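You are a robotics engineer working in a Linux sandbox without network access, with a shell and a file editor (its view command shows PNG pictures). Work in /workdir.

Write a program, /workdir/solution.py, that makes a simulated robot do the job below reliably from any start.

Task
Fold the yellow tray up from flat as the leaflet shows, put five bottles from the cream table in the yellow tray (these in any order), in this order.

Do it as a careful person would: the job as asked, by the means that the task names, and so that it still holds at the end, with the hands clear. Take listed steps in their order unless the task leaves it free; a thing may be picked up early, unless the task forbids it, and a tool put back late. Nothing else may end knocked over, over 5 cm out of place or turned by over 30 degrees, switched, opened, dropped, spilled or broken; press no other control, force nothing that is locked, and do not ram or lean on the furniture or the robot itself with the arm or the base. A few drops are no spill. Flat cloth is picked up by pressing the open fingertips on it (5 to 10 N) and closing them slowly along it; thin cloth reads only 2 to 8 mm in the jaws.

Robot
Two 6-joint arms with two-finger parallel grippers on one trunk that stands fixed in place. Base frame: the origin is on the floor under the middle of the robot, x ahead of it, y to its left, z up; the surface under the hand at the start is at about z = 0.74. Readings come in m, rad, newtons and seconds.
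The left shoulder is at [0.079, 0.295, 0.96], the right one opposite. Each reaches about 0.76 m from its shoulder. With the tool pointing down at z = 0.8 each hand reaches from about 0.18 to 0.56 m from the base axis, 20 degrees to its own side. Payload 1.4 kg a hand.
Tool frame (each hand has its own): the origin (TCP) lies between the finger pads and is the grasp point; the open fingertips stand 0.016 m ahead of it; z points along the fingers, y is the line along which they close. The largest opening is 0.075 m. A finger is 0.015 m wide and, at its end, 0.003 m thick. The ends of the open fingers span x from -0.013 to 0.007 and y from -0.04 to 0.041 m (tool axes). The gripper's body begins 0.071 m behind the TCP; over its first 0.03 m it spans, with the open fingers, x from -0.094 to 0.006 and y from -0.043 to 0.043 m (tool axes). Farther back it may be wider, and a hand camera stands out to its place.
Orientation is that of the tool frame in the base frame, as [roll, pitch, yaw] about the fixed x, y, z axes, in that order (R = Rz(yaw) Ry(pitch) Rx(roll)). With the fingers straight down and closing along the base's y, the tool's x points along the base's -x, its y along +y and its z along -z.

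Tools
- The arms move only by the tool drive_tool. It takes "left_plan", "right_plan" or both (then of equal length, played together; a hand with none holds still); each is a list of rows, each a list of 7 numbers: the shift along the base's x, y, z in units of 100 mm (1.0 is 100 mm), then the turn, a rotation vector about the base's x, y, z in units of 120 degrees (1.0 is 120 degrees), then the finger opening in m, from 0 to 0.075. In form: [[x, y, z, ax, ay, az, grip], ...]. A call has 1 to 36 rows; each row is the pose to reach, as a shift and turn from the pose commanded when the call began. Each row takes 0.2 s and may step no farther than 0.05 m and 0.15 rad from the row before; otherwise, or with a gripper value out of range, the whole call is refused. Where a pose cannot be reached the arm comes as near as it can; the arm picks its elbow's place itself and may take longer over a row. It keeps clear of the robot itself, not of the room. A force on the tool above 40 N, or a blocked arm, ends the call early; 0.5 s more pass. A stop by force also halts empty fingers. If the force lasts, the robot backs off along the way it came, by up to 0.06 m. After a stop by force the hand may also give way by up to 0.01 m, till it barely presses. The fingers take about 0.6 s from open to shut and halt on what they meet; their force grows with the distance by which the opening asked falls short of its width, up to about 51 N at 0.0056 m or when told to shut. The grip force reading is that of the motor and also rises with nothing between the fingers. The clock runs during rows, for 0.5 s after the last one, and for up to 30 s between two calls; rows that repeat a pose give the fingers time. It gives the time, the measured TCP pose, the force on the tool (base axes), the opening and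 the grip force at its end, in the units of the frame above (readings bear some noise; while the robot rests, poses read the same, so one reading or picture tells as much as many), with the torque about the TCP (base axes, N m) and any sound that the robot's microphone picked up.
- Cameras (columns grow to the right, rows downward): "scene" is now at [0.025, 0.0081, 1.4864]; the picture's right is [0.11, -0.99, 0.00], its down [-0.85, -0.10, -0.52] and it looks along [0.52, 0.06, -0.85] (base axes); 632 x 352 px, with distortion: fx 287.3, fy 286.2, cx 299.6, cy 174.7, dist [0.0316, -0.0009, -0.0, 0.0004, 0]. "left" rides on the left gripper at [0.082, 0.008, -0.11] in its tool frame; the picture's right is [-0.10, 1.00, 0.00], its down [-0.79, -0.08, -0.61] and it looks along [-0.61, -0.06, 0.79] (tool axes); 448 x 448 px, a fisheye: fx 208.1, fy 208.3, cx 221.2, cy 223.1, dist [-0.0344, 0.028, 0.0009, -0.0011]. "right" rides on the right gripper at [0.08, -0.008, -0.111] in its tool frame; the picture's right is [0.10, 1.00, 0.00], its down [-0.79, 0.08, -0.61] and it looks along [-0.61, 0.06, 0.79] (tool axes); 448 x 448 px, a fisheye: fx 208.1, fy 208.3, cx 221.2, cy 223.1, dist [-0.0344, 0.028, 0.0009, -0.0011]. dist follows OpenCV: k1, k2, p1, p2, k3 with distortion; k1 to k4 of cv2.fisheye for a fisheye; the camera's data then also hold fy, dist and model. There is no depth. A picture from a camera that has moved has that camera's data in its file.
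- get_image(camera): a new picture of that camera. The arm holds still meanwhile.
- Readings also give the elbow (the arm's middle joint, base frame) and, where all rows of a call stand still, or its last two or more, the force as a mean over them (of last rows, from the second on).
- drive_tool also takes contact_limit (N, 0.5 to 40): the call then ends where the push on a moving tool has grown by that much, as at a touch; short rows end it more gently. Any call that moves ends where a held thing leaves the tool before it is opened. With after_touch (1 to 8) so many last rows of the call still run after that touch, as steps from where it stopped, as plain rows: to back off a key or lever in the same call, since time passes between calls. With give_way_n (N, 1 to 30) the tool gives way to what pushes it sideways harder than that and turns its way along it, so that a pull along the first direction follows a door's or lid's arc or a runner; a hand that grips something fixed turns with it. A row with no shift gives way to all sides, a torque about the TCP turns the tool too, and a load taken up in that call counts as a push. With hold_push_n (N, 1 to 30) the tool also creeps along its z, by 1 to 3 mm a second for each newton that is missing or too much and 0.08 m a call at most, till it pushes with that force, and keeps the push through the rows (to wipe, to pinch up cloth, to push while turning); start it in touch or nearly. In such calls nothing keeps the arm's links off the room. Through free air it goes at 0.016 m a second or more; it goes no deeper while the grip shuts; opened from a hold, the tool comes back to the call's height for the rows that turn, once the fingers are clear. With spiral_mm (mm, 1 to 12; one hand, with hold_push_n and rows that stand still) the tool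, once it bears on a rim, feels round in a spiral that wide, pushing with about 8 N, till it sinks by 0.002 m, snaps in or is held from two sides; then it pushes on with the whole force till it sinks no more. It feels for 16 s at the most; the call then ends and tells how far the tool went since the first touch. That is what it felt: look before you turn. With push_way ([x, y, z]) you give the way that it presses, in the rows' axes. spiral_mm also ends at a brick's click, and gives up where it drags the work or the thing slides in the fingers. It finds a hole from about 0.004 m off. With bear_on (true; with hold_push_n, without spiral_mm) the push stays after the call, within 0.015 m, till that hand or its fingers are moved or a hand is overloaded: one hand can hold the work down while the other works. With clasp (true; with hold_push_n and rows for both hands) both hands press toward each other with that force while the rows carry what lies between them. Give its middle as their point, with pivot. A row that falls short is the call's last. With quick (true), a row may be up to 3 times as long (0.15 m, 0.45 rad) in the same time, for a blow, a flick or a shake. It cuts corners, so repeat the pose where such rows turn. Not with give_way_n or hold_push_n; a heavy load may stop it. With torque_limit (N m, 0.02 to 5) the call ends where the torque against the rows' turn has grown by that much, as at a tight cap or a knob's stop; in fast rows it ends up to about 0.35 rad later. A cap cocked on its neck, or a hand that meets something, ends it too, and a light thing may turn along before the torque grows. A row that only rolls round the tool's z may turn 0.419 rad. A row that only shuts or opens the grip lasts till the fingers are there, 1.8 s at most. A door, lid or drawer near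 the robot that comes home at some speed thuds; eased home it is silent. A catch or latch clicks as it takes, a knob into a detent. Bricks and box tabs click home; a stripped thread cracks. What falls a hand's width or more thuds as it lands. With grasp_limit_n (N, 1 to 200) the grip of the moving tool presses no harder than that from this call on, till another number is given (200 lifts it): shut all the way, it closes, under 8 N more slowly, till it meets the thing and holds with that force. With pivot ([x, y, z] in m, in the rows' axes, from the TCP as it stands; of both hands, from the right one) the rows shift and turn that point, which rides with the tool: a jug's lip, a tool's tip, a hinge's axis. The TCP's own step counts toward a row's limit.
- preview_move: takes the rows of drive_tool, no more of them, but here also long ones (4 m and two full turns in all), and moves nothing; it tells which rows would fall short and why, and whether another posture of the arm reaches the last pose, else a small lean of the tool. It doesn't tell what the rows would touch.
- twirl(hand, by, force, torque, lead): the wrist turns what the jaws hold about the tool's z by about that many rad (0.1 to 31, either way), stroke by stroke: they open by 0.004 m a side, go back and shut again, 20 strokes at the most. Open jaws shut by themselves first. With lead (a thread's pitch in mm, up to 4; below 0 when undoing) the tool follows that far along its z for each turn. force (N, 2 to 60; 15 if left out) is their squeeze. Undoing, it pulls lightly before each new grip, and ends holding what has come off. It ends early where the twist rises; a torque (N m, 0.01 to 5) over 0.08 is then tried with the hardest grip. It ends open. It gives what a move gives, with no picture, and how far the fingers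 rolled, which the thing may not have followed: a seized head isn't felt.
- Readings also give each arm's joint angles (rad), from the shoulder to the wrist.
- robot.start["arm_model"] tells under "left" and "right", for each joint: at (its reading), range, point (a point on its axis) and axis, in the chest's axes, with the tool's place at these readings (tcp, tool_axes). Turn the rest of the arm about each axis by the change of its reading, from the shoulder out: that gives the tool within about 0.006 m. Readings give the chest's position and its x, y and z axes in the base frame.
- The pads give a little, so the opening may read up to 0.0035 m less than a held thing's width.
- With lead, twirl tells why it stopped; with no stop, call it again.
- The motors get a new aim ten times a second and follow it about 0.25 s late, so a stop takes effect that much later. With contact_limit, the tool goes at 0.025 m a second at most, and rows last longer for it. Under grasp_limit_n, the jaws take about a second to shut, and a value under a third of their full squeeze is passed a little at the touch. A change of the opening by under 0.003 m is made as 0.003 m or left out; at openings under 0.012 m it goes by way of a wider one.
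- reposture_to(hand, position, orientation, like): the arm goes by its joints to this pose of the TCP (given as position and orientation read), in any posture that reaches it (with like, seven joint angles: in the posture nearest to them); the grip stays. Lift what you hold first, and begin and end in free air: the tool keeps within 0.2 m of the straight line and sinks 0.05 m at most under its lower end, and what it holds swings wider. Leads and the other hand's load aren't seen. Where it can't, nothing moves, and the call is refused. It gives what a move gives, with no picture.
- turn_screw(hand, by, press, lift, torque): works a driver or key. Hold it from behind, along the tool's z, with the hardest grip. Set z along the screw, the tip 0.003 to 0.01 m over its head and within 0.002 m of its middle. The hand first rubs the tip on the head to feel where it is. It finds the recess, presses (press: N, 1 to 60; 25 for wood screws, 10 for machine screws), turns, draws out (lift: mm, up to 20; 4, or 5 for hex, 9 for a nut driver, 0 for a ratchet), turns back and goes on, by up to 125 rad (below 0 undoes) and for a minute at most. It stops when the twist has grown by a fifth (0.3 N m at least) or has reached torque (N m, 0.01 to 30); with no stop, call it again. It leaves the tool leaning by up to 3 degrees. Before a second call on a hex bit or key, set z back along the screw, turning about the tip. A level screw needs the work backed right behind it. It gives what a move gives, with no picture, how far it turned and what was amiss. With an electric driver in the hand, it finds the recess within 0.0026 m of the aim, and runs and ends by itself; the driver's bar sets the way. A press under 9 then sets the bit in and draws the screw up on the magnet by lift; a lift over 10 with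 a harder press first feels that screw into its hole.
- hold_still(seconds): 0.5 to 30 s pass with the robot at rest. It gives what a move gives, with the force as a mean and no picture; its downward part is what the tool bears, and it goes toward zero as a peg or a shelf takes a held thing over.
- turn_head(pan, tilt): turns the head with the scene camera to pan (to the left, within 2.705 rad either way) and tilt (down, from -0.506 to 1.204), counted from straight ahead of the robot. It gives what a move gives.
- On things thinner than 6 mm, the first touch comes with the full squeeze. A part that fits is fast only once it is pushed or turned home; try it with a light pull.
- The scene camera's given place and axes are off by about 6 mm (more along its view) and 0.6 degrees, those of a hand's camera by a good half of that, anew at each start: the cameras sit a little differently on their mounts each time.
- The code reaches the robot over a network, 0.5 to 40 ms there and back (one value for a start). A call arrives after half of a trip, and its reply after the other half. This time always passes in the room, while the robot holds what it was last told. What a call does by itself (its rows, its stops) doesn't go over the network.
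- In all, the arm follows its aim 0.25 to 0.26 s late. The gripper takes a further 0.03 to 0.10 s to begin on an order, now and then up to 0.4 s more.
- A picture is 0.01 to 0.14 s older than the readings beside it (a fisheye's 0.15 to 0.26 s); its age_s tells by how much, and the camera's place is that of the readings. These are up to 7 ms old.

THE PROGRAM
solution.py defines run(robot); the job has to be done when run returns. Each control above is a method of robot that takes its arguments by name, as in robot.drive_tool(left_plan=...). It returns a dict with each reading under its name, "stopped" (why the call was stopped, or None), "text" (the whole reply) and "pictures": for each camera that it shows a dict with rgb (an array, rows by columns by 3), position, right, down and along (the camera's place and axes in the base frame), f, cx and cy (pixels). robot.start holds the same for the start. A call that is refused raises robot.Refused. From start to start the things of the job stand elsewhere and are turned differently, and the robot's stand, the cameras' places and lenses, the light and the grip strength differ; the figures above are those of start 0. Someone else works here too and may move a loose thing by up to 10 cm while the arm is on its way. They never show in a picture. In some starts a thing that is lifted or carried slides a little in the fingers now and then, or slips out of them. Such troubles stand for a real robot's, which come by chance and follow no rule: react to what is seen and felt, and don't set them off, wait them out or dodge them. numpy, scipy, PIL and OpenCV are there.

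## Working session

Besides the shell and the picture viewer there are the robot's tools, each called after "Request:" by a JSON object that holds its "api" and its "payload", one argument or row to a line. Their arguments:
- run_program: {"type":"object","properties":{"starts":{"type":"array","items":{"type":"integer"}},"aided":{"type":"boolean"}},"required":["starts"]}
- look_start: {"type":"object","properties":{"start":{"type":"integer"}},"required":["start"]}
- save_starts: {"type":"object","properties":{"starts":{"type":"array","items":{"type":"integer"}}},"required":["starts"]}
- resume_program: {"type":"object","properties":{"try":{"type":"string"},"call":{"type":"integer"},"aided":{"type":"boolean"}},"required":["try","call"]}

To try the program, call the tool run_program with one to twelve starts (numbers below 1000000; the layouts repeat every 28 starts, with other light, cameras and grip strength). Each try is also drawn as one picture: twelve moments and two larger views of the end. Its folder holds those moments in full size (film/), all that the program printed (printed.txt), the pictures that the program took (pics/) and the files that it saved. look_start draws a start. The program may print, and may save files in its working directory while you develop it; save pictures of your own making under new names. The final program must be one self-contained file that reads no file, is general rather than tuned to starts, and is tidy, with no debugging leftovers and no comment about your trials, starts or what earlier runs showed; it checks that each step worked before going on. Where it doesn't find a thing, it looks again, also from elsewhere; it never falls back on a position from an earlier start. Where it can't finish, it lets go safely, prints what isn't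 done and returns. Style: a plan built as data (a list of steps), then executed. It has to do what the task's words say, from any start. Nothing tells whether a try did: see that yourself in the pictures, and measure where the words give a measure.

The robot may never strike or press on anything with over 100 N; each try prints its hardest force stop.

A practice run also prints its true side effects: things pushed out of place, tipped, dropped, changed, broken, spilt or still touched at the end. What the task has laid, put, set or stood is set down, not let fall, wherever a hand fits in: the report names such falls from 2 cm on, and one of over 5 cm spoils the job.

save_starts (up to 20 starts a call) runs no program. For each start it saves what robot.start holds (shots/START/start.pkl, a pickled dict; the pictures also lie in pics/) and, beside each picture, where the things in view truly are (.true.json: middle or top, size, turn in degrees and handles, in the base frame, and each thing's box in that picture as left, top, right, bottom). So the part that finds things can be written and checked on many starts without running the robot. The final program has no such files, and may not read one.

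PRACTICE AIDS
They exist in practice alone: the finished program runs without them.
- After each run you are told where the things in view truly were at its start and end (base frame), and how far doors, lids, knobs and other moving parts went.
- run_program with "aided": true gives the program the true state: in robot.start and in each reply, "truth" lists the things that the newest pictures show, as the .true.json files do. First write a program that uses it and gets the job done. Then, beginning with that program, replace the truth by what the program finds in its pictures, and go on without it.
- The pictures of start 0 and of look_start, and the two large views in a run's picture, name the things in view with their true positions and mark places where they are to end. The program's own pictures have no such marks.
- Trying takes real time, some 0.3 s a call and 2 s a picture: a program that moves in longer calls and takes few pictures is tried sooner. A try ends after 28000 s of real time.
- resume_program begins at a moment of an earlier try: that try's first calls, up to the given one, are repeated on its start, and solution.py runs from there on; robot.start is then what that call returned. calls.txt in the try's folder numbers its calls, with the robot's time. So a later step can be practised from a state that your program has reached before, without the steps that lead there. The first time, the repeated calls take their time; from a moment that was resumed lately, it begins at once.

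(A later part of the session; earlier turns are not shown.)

```bash
cd /workdir && python3 dev/tops.py 0 1 2 3 4 5 6 7 8 9 10 11 && cat dev/tops.py dev/mont.py && ls shots/0 shots/0/pics && cat shots/0/pics/*scene*.true.json | head -c 3500
```

```text
import sys,pickle,json,glob
exec(open('/workdir/tmp/L.py').read())
def lay(n):
    st=pickle.load(open(f'/workdir/shots/{n}/start.pkl','rb'))
    th={}
    for f in glob.glob(f'/workdir/shots/{n}/pics/*.true.json'):
        d=json.load(open(f)); d=d if isinstance(d,list) else d['things']
        for t in d: th[(t['name'],tuple(np.round(t['centre'],2)) if t['name']=='bottle' else 0)]=t
    t=th['yellow tray',0]; tray=Tray([*t['centre'][:2],.74],t['yaw']%180-90)
    return st,tray,A([t['centre'] for k,t in th.items() if k[0]=='bottle']),th
if __name__=='__main__':
    ims=[]
    for n in map(int,sys.argv[1:]):
        st,tray,b,th=lay(n); cam=Camera(st['pictures']['scene'])
        s=.003; xs=np.arange(.95,.1,-s); ys=np.arange(.75,-.5,-s)
        P=np.stack([*np.meshgrid(xs,ys,indexing='ij'),np.full((len(xs),len(ys)),.74)],-1); px=cam.project(P).astype(np.float32)
        im=cv2.remap(cam.rgb,px[...,0],px[...,1],cv2.INTER_LINEAR)[:,:,::-1].copy()
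        f=lambda p:(int((.75-p[1])/s),int((.95-p[0])/s))
        for p in b: cv2.circle(im,f(p),6,(0,0,255),1)
        for y in(.3,-.3): cv2.circle(im,f([.06,y]),int(.5/s),(255,0,0),1)
        cv2.putText(im,str(n),(5,20),0,.7,(0,255,0),2); ims.append(im)
    while len(ims)%3: ims.append(ims[0]*0)
    cv2.imwrite('/workdir/tmp/m.png',np.vstack([np.hstack(ims[i:i+3]) for i in range(0,len(ims),3)]))
import sys,cv2,glob,numpy as np,os
# mont.py run cols scale names...
run=sys.argv[1]; cols=int(sys.argv[2]); sc=float(sys.argv[3]); names=sys.argv[4:]
d=sorted(glob.glob(f'/workdir/runs/{run}*'))[-1] if run!='last' else sorted(glob.glob('/workdir/runs/*'),key=lambda s:int(os.path.basename(s).split('_')[0]))[-1]
fs=[]
for n in names or ['*']:
    fs+=sorted(glob.glob(f'{d}/**/x_{n}.png',recursive=True)) or sorted(glob.glob(f'{d}/{n}.png'))
ims=[]
for f in fs:
    im=cv2.imread(f)
    if im.shape[1]==632 and os.environ.get('CROP'):
        x0,y0,x1,y1=map(int,os.environ['CROP'].split(',')); im=im[y0:y1,x0:x1]; k=448/im.shape[1]; im=cv2.resize(im,None,fx=k*sc,fy=k*sc,interpolation=cv2.INTER_CUBIC)
    else: im=cv2.resize(im,None,fx=sc,fy=sc,interpolation=cv2.INTER_CUBIC if sc>1 else cv2.INTER_AREA)
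    cv2.putText(im,os.path.basename(f)[:-4].replace('x_',''),(4,16),0,.55,(0,0,255),2); ims.append(im)
H=max(i.shape[0] for i in ims); W=max(i.shape[1] for i in ims)
rows=(len(ims)+cols-1)//cols
out=np.zeros((rows*H,cols*W,3),np.uint8)
for k,i in enumerate(ims): out[k//cols*H:k//cols*H+i.shape[0],k%cols*W:k%cols*W+i.shape[1]]=i
cv2.imwrite('/workdir/tmp/m.png',out); print(d,out.shape)
shots/0:
pics
start.pkl

shots/0/pics:
000_left.json
000_left.png
000_left.true.json
000_right.json
000_right.png
000_right.true.json
000_scene.json
000_scene.png
000_scene.true.json
{"time_s": 0.0, "things": [{"name": "yellow tray", "centre": [0.451, 0.109, 0.741], "size": [0.226, 0.138, 0.003], "yaw": 118.0, "tilt": 0, "foot_top_z": [0.74, 0.743], "box": [238, 148, 326, 209]}, {"name": "bottle", "centre": [0.394, 0.347, 0.778], "size": [0.038, 0.038, 0.076], "yaw": -95.0, "tilt": 0, "foot_top_z": [0.74, 0.816], "box": [185, 169, 204, 191]}, {"name": "yellow tray inside", "top": [0.448, 0.107, 0.743], "size": [0.182, 0.111], "yaw": 118.0}, {"name": "bottle", "centre": [0.499, -0.203, 0.778], "size": [0.038, 0.038, 0.076], "yaw": -56.0, "tilt": 0, "foot_top_z": [0.74, 0.816], "box": [381, 155, 398, 178]}, {"name": "bottle", "centre": [0.438, 0.415, 0.778], "size": [0.038, 0.038, 0.076], "yaw": -27.0, "tilt": 0, "foot_top_z": [0.74, 0.816], "box": [172, 158, 187, 176]}, {"name": "bottle", "centre": [0.624, 0.343, 0.778], "size": [0.038, 0.038, 0.076], "yaw": 54.0, "tilt": 0, "foot_top_z": [0.74, 0.816]}, {"name": "bottle", "centre": [0.379, -0.2, 0.778], "size": [0.038, 0.038, 0.076], "yaw": 156.0, "tilt": 0, "foot_top_z": [0.74, 0.816], "box": [380, 193, 400, 215]}, {"name": "yellow tray right back ear", "centre": [0.305, 0.19, 0.741], "handles": [[0.296, 0.215, 0.741]], "moves": "turns", "axis":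 [0.88, 0.47, 0.0], "pivot": [0.317, 0.162, 0.741], "now": 0.0, "shut_open": [90.0, 0.0], "box": [230, 210, 257, 228]}, {"name": "yellow tray back wall", "centre": [0.369, 0.065, 0.741], "moves": "turns", "axis": [-0.47, 0.88, 0.0], "pivot": [0.39, 0.077, 0.741], "now": 0.0, "shut_open": [90.0, 0.0], "box": [252, 185, 331, 224]}, {"name": "yellow tray right wall top", "centre": [0.374, 0.255, 0.741], "moves": "turns", "axis": [0.88, 0.47, 0.0], "pivot": [0.376, 0.251, 0.741], "now": 0.0, "shut_open": [90.0, 0.0], "box": [220, 176, 234, 215]}, {"name": "yellow tray right outer wall", "centre": [0.387, 0.23, 0.741], "moves": "turns", "axis": [0.88, 0.47, 0.0], "pivot": [0.398, 0.209, 0.741], "now": 0.0, "shut_open": [90.0, 0.0], "box": [222, 170, 251, 215]}, {"name": "yellow tray right inner wall", "centre": [0.362, 0.278, 0.741], "handles": [[0.354, 0.292, 0.741]], "moves": "turns", "axis": [0.88, 0.47, 0.0], "pivot": [0.373, 0.257, 0.741], "now": 0.0, "shut_open": [90.0, 0.0], "box": [205, 176, 232, 220]}, {"name": "yellow tray left back ear", "centre": [0.436, -0.058, 0.741], "handles": [[0.452, -0.08, 0.741]], "moves": "turns", "axis": [-0.88, -0.47, 0.0], "pivot": [0.42, -0.032, 0.741], "now": 0.0, "shut_open": [90.0, 0.0], "box": [325, 184, 340, 196]}, {"name": "yellow tray right front ear", "centre": [0.467, 0.276, 0.741], "handles": [[0.451, 0.297, 0.741]], "moves": "turns", "axis": [0.88, 0.47, 0.0], "pivot": [0.483, 0.25, 0.741], "now": 0.0, "shut_open": [90.0, 0.0], "box": [215, 158, 239, 176]}, {"name": "yellow tray left outer wall", "centre": [0.516, -0.013, 0.741], "moves": "turns", "axis": [-0.88, -0.47, 0.0], "pivot": [0.504, 0.009, 0.741], "now": 0.0, "shut_open": [90.0, 0.0], "box": [308, 143, 329, 183]}, {"name": "yellow tray left wall top", "centre": [0.529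, -0.037, 0.741], "moves": "turns", "axis": [-0.88, -0.47, 0.0], "pivot": [0.527, -0.034, 0.741], "now": 0.0, "shut_open": [90.0, 0.0]}]}
```

View /workdir/start0/pics/000_scene.png

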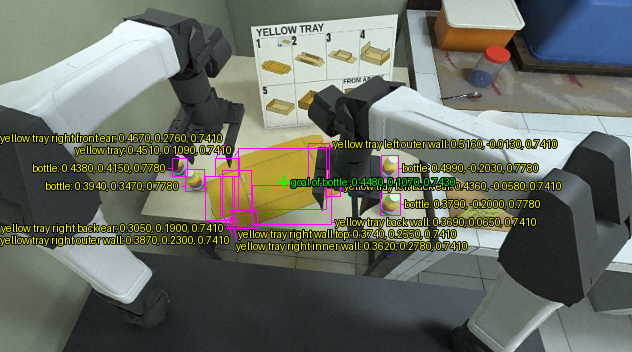

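View /workdir/tmp/m.png

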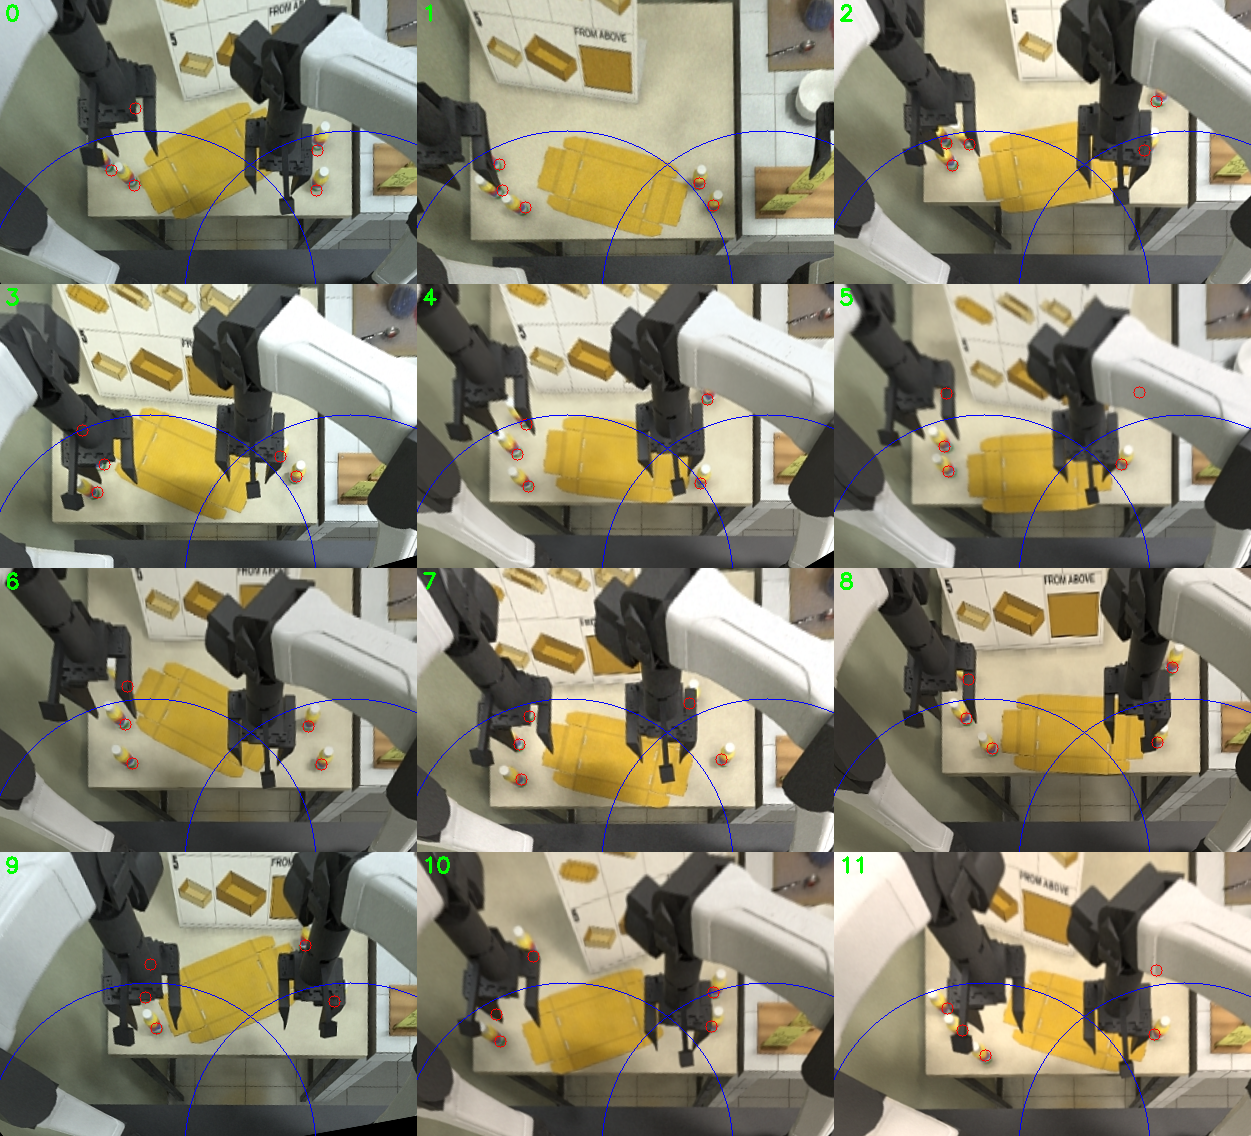

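```bash
cd /workdir && ls runs | tail -22 | tr '\n' ' '; for r in 054 056 057 062 063 064 066; do echo; echo -n "$r: "; ls runs/${r}_*/x_*.png 2>/dev/null | xargs -n1 basename | tr '\n' ' '; done; python3 - <<'E'
import cv2,glob,numpy as np
fs=[]
for r,n in (('054','wa1'),('056','wa-1'),('057','ear11'),('057','ear-11'),('062','flap'),('063','h180')):
    fs+=glob.glob(f'/workdir/runs/{r}_*/x_{n}.png')[:1]
ims=[cv2.imread(f) for f in fs]; print(fs)
while len(ims)%3: ims.append(ims[0]*0)
cv2.imwrite('/workdir/tmp/m.png',np.vstack([np.hstack(ims[i:i+3]) for i in range(0,len(ims),3)]))
E
```

```text
046_start19 047_start19 048_start19 049_start19 050_start19 051_start19 052_start19 053_start19 054_start19 055_start19 056_start19 057_start19 058_start19 059_start19 060_start19 061_start19 062_start19 063_start19 064_start19 065_start19 066_start19 067_start19 
054: x_rel.png x_wa1.png x_wp1.png x_wtop1.png 
056: x_ear11.png x_earp11.png x_wa-1.png x_wp-1.png 
057: x_ear-11.png x_ear11.png x_earp-11.png x_earp11.png 
062: x_flap.png x_h180.png x_h230.png x_lift.png x_r180.png x_r230.png x_r90.png x_under.png x_up.png 
063: x_h180.png x_h230.png x_latched.png x_latched_s.png x_r180.png x_r230.png x_r90.png x_sq.png 
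064: x_a.png x_b.png 
066: ['/workdir/runs/054_start19/x_wa1.png', '/workdir/runs/056_start19/x_wa-1.png', '/workdir/runs/057_start19/x_ear11.png', '/workdir/runs/057_start19/x_ear-11.png', '/workdir/runs/062_start19/x_flap.png', '/workdir/runs/063_start19/x_h180.png']basename: missing operand
Try 'basename --help' for more information.
```

View /workdir/tmp/m.png

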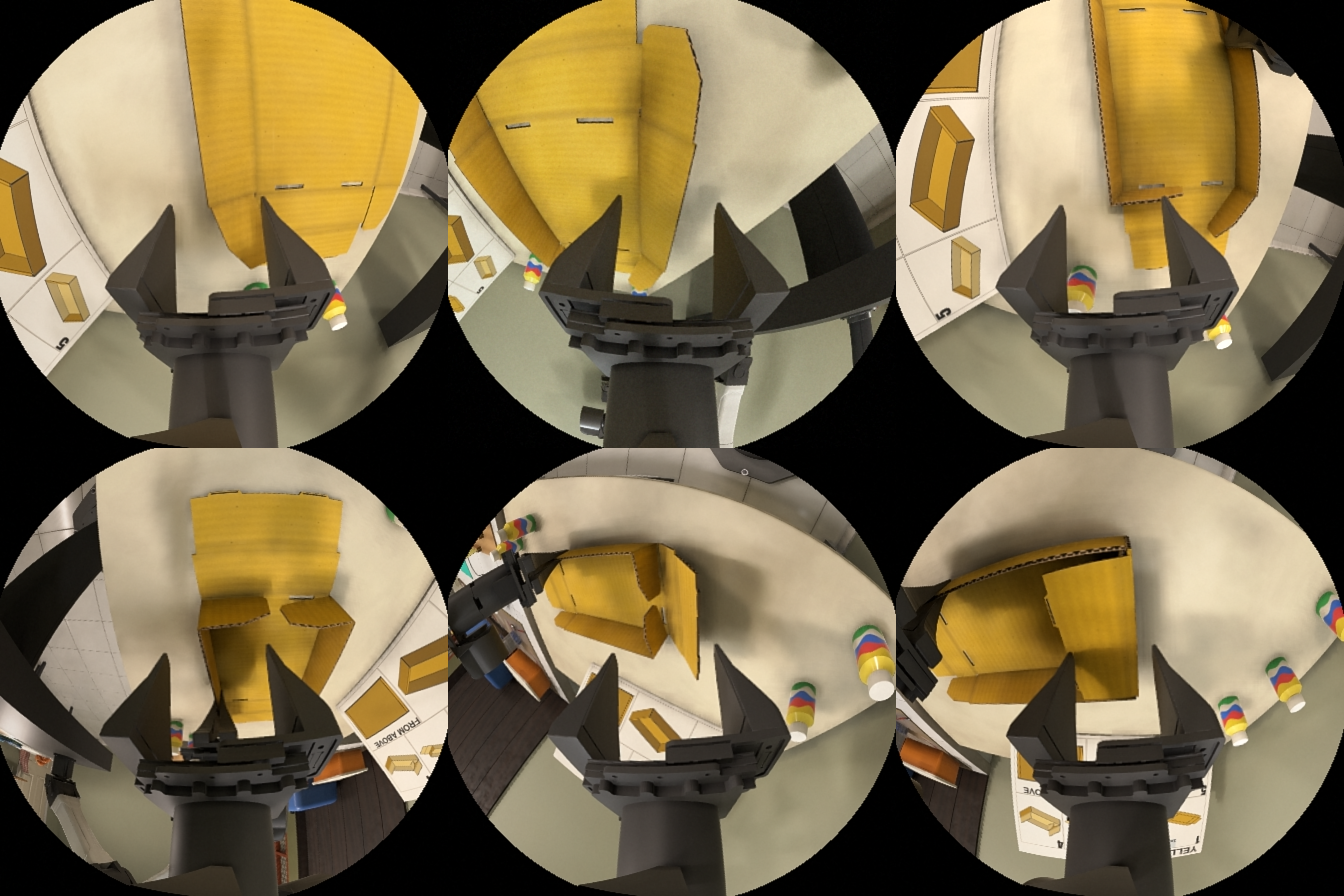

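```bash
cd /workdir && ls runs/054_start19 runs/067_start19; cat runs/054_start19/out.txt | cut -c1-170; tail -n 22 runs/054_start19/solution.py 2>/dev/null | head -14 | cut -c1-330; cat runs/063_start19/out.txt | cut -c1-150
```

```text
runs/054_start19:
calls.txt
ck_far.pkl
ck_pinch.pkl
film
film.png
out.txt
pics
printed.txt
solution.py
x_rel.pkl
x_rel.png
x_wa1.pkl
x_wa1.png
x_wp1.pkl
x_wp1.png
x_wtop1.pkl
x_wtop1.png

runs/067_start19:
calls.txt
film
film.png
out.txt
printed.txt
solution.py
   down lag [ 0.9 -0.4  0.7] [ -0.   -0.1 -12.4] [  0.   0. -12.] 369 w+=22 e++=36 o+=2
   0.05 lag [-0.1 -0.  -2.1] [ -0.1   0.2 -11.1] [  0.   0. -12.] 366 w+=22 e++=36 o+=1
   0.04 lag [ 3.9  0.3 -1.2] [ -0.4   0.1 -11.1] [  0.   0. -12.] 365 w+=22 e++=36 o+=1
   0.03 lag [10.3  0.   2.3] [ -0.6  -0.4 -13.2] [  0.   0. -12.] 364 w+=28 e++=36 o+=1
   0.02 lag [14.6  0.2  8.1] [ -0.6  -0.9 -14.5] [  0.   0. -12.] 362 w+=37 e++=36 o+=1
   0.01 lag [15.6  0.2 16.1] [  0.2  -1.7 -17.8] [  0.   0. -12.] 358 w+=51 e++=36 o+=1
   0 lag [10.6 -0.3 24.4] [  1.6  -2.6 -21.8] [  0.   0. -12.] 352 w+=70 e++=30 o+=1
   0 lag [11.1 -0.5 24.4] [  1.6  -2.5 -21.8] [  0.   0. -12.] 352 w+=70 e++=30 o+=1
 width 0.007 [ 73.2 106.1  27.6]
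CHECKPOINT pinch call 77
100 hand 99.4 lag [-0.9 -5.9 25. ] [  4.9  -2.9 -17.4] w 0.006 w+=82 e++=25 o+=1 0 [0.435, 0.049, 0.742]
115 hand 115.7 lag [  5.  -11.4  25.9] [ 10.8  -4.8 -22.3] w 0.0066 w+=96 e++=22 0 [0.448, 0.046, 0.742]
130 hand 135.8 lag [ 21.  -16.   34.9] [  4.6  -1.1 -10.9] w 0.007 w+=114 e++=23 o+=-10 t+=5 i+=3 2 [0.474, 0.044, 0.745]
143 hand 147.1 lag [ 13.7 -14.4  23.3] [-1.6  1.8 -5. ] w 0.004 w+=137 w-=1 e++=-3 t+=1 i+=1 0 [0.48, 0.047, 0.742]
143 hand 146.9 lag [ 11.5 -13.4  21.2] [ 0.   1.2 -6.1] w 0.0032 w+=141 w-=1 e++=-11 e-+=1 o+=2 t+=1 i+=1 e+-=-15 1 [0.481, 0.048, 0.744]
120 hand 123.2 lag [ 13.7 -12.4  19.8] [  3.1  -0.6 -10.2] w 0.002 w+=123 w-=1 e++=-1 e-+=1 o+=1 t+=1 i+=1 e+-=-1 0 [0.482, 0.048, 0.741]
100 hand 104.6 lag [ 24.2 -13.1  26.3] [  0.7  -0.6 -11.3] w 0.002 w+=104 w-=1 e++=-1 e-+=1 o+=1 t+=1 i+=1 e+-=-1 0 [0.482, 0.048, 0.742]
88 hand 93.6 lag [ 28.7 -14.   27.4] [ -0.7  -0.2 -11.1] w 0.002 w+=94 w-=1 e++=-1 e-+=1 o+=1 t+=1 i+=1 e+-=-1 0 [0.48, 0.049, 0.742]
released [ 63.4 108.2  66.9] [ 0.2  0.3 -1.5] gap 349 w+=84 w-=1 e++=1 e-+=1 t+=1 i+=1 e+-=-1
CHECKPOINT far call 89
cpu 1 s
    v=j.rig.picture(h or 'scene'); n=truetray(); j.tray.centre,j.tray.T=n.centre,n.T; j.tray.angles=truth()
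    if name: keep(j,v,name)
def wallpinch(j,h,s,u,gam,roll,F=12,al=89):
    t=j.tray; a=j.rig.arms[h]; R=t.T@about(-s*Y,al-90)@pose(0,gam,roll); k=-np.sign(R[:,1]@t.T@X*s)
    def W(g,z,F=0,v=.064): return Way(t.at([s*v,u,.003+z]),R,g,-UP*F,A([.0073 if R[2,0]<0 else -.006,k*g/2,.016]))
    travel(j,h,W(.068,.07)); j.rig.move(h,[W(.068,.035)]); truelook(j,h,f'wa{s}')
    sweep(j,h,[('down',[W(.068,.005),W(.068,0),W(.068,0,F).but(rows=3)])]+[(g,[W(g,0,F,.066).but(rows=2)]) for g in(.05,.04,.03,.02,.01,0,0)],step=.012)
    truelook(j,h,f'wp{s}'); print(' width',a.width,mm(t.local(a.point())))
def run(robot):
    j=load(robot,'038_start19','rel'); t=j.tray
    unhold(j,'right'); away(j,'right'); truelook(j)
    h,u,gam,roll='left',.112,0,90
    wallpinch(j,h,1,u,gam,roll); save('pinch',j)
    wallswing(j,h,1,u,gam,roll,[100,115,130,143,-30,143,120,100,88],d0=.005); release(j,h); save('far',j)
   41.0 lag [ 0.1  0.3 -1.9] [-0.2  0.4  1. ] 192 w+=78 w-=87 e++=93 e-+=90 o+=43 t+=1 i+=1 e+-=-1 e--=1
   51.0 lag [-2.1  0.8 -0.1] [-0.1  0.8  1.6] 178 w+=78 w-=87 e++=93 e-+=90 o+=53 t+=2 i+=2 e+-=-1 e--=1
   61.0 lag [-0.8  1.8  1.2] [ 0.1 -0.2  0.5] 165 w+=78 w-=87 e++=93 e-+=90 o+=62 t+=2 i+=2 e+-=-1 e--=1
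   70.0 lag [1.3 0.3 1.2] [ 0.1 -0.8 -0.6] 150 w+=78 w-=87 e++=93 e-+=90 o+=70 t+=3 i+=3 e+-=-1 e--=1
   80.0 lag [-0.7  2.6 -2.8] [-0.1 -0.7  0.4] 133 w+=78 w-=87 e++=93 e-+=90 o+=79 t+=4 i+=3 e+-=-1 e--=1
   90.0 lag [-0.4  2.4 -1.8] [-0.3 -0.5  1.8] 114 w+=78 w-=87 e++=93 e-+=90 o+=90 t+=4 i+=3 e+-=-1 e--=1
   10 lag [-0.2  4.9  0.3] [-0.4 -1.4  1.5] 108 w+=78 w-=87 e++=93 e-+=90 o+=90 t+=7 i+=5 e+-=-1 e--=1
   20 lag [-0.7  5.9 -0.6] [-0.4 -2.5  1.2] 101 w+=78 w-=87 e++=93 e-+=92 o+=91 t+=12 i+=9 e+-=-1 e--=1
   30 lag [-0.7  6.1 -0.4] [-0.2 -4.  -0.6] 94 w+=78 w-=87 e++=93 e-+=101 o+=91 t+=17 i+=12 e+-=-1 e--=1
   40 lag [-1.  -1.6  0.8] [-0.2 -3.4  0.4] 80 w+=78 w-=87 e++=94 e-+=107 o+=91 t+=35 i+=12 e+-=-1 e--=1
   50 lag [-0.3 -8.4  6.2] [ 0.3 -2.6 -0.8] 70 w+=78 w-=87 e++=96 e-+=107 o+=91 t+=43 i+=12 e+-=-1 e--=1
   60 lag [ 0.2 -8.1  3.9] [ 0.3 -1.3 -0. ] 63 w+=78 w-=87 e++=97 e-+=107 o+=91 t+=52 i+=12 e+-=-1 e--=1
   70 lag [ 0.5 -6.1  5.7] [ 0.8 -1.2 -2.3] 59 w+=78 w-=87 e++=98 e-+=106 o+=91 t+=56 i+=12 e+-=-1 e--=1
   80 lag [ 1.  -5.1  4.8] [ 0.9 -0.7 -3.1] 55 w+=78 w-=87 e++=98 e-+=103 o+=91 t+=58 i+=18 e+-=-1 e--=1
   90 lag [ 0.9 -5.3  0.3] [ 0.8  0.3 -2.2] 50 w+=78 w-=87 e++=99 e-+=100 o+=91 t+=70 i+=19 e+-=-1 e--=1
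CHECKPOINT over call 199
   100 lag [ 2.2 -5.2  1.3] [ 0.6  1.  -1.9] 50 w+=78 w-=87 e++=99 e-+=97 o+=91 t+=77 i+=21 e+-=-1 e--=1
   110 lag [ 2.1 -5.5  3.4] [ 0.5  1.7 -2. ] 51 w+=78 w-=87 e++=98 e-+=91 o+=91 t+=82 i+=21 e+-=-1 e--=1
   120 lag [ 1.2 -2.7  0.4] [ 0.1  2.4 -0.5] 55 w+=78 w-=87 e++=89 e-+=89 o+=87 t+=96 i+=21 e+-=-1 e--=1
   130 lag [ 0.4 -4.3  3.3] [ 0.1  2.8 -0.5] 56 w+=78 w-=87 e++=89 e-+=89 o+=88 t+=98 i+=23 e+-=-1 e--=1
   140 lag [ 0.1 -3.5  1.8] [ 0.1  3.1 -0.3] 61 w+=78 w-=87 e++=89 e-+=89 o+=88 t+=98 i+=32 e+-=-1 e--=1
   140 lag [0.2 5.6 1.1] [ 0.1  2.  -2.2] 66 w+=78 w-=87 e++=89 e-+=89 o+=88 t+=98 i+=37 e+-=-1 e--=1
   145 lag [1.6 4.9 1.1] [-0.2  1.1 -3. ] 64 w+=78 w-=87 e++=89 e-+=89 o+=88 t+=98 i+=41 e+-=-1 e--=1
   152 lag [-1.7  7.5  1.8] [-0.  -0.3 -5.1] 63 w+=78 w-=87 e++=90 e-+=90 o+=90 t+=98 i+=54 e+-=-1 e--=1
   160 lag [-0.3  2.   4.9] [ 0.2 -1.1 -8.1] 62 w+=78 w-=87 e++=90 e-+=90 o+=90 t+=98 i+=59 e+-=-1 e--=1
   170 lag [-0.7  0.2  5.3] [  0.7  -1.5 -10.6] 65 w+=78 w-=87 e++=90 e-+=90 o+=90 t+=86 i+=76 e+-=-1 e--=1
   180 lag [-2.1 -1.2  5.1] [  1.2  -1.4 -11.8] 67 w+=78 w-=87 e++=91 e-+=91 o+=90 t+=74 i+=95 e+-=-1 e--=1
   squeeze lag [-1.   1.   5.6] [ 0.5 -0.2 -1.7] [0. 0. 0.] 69 w+=78 w-=87 e++=90 e-+=90 o+=90 t+=69 i+=111 e+-=-1 e--=1
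w 0.0084 0
done [ -1.6 113.1  84. ] [ 0.1 -0.1  0.6] gap 74 w+=78 w-=87 e++=90 e-+=90 o+=90 t+=70 i+=106 e+-=-1 e--=1
CHECKPOINT end1 call 217
cpu 0 s
```

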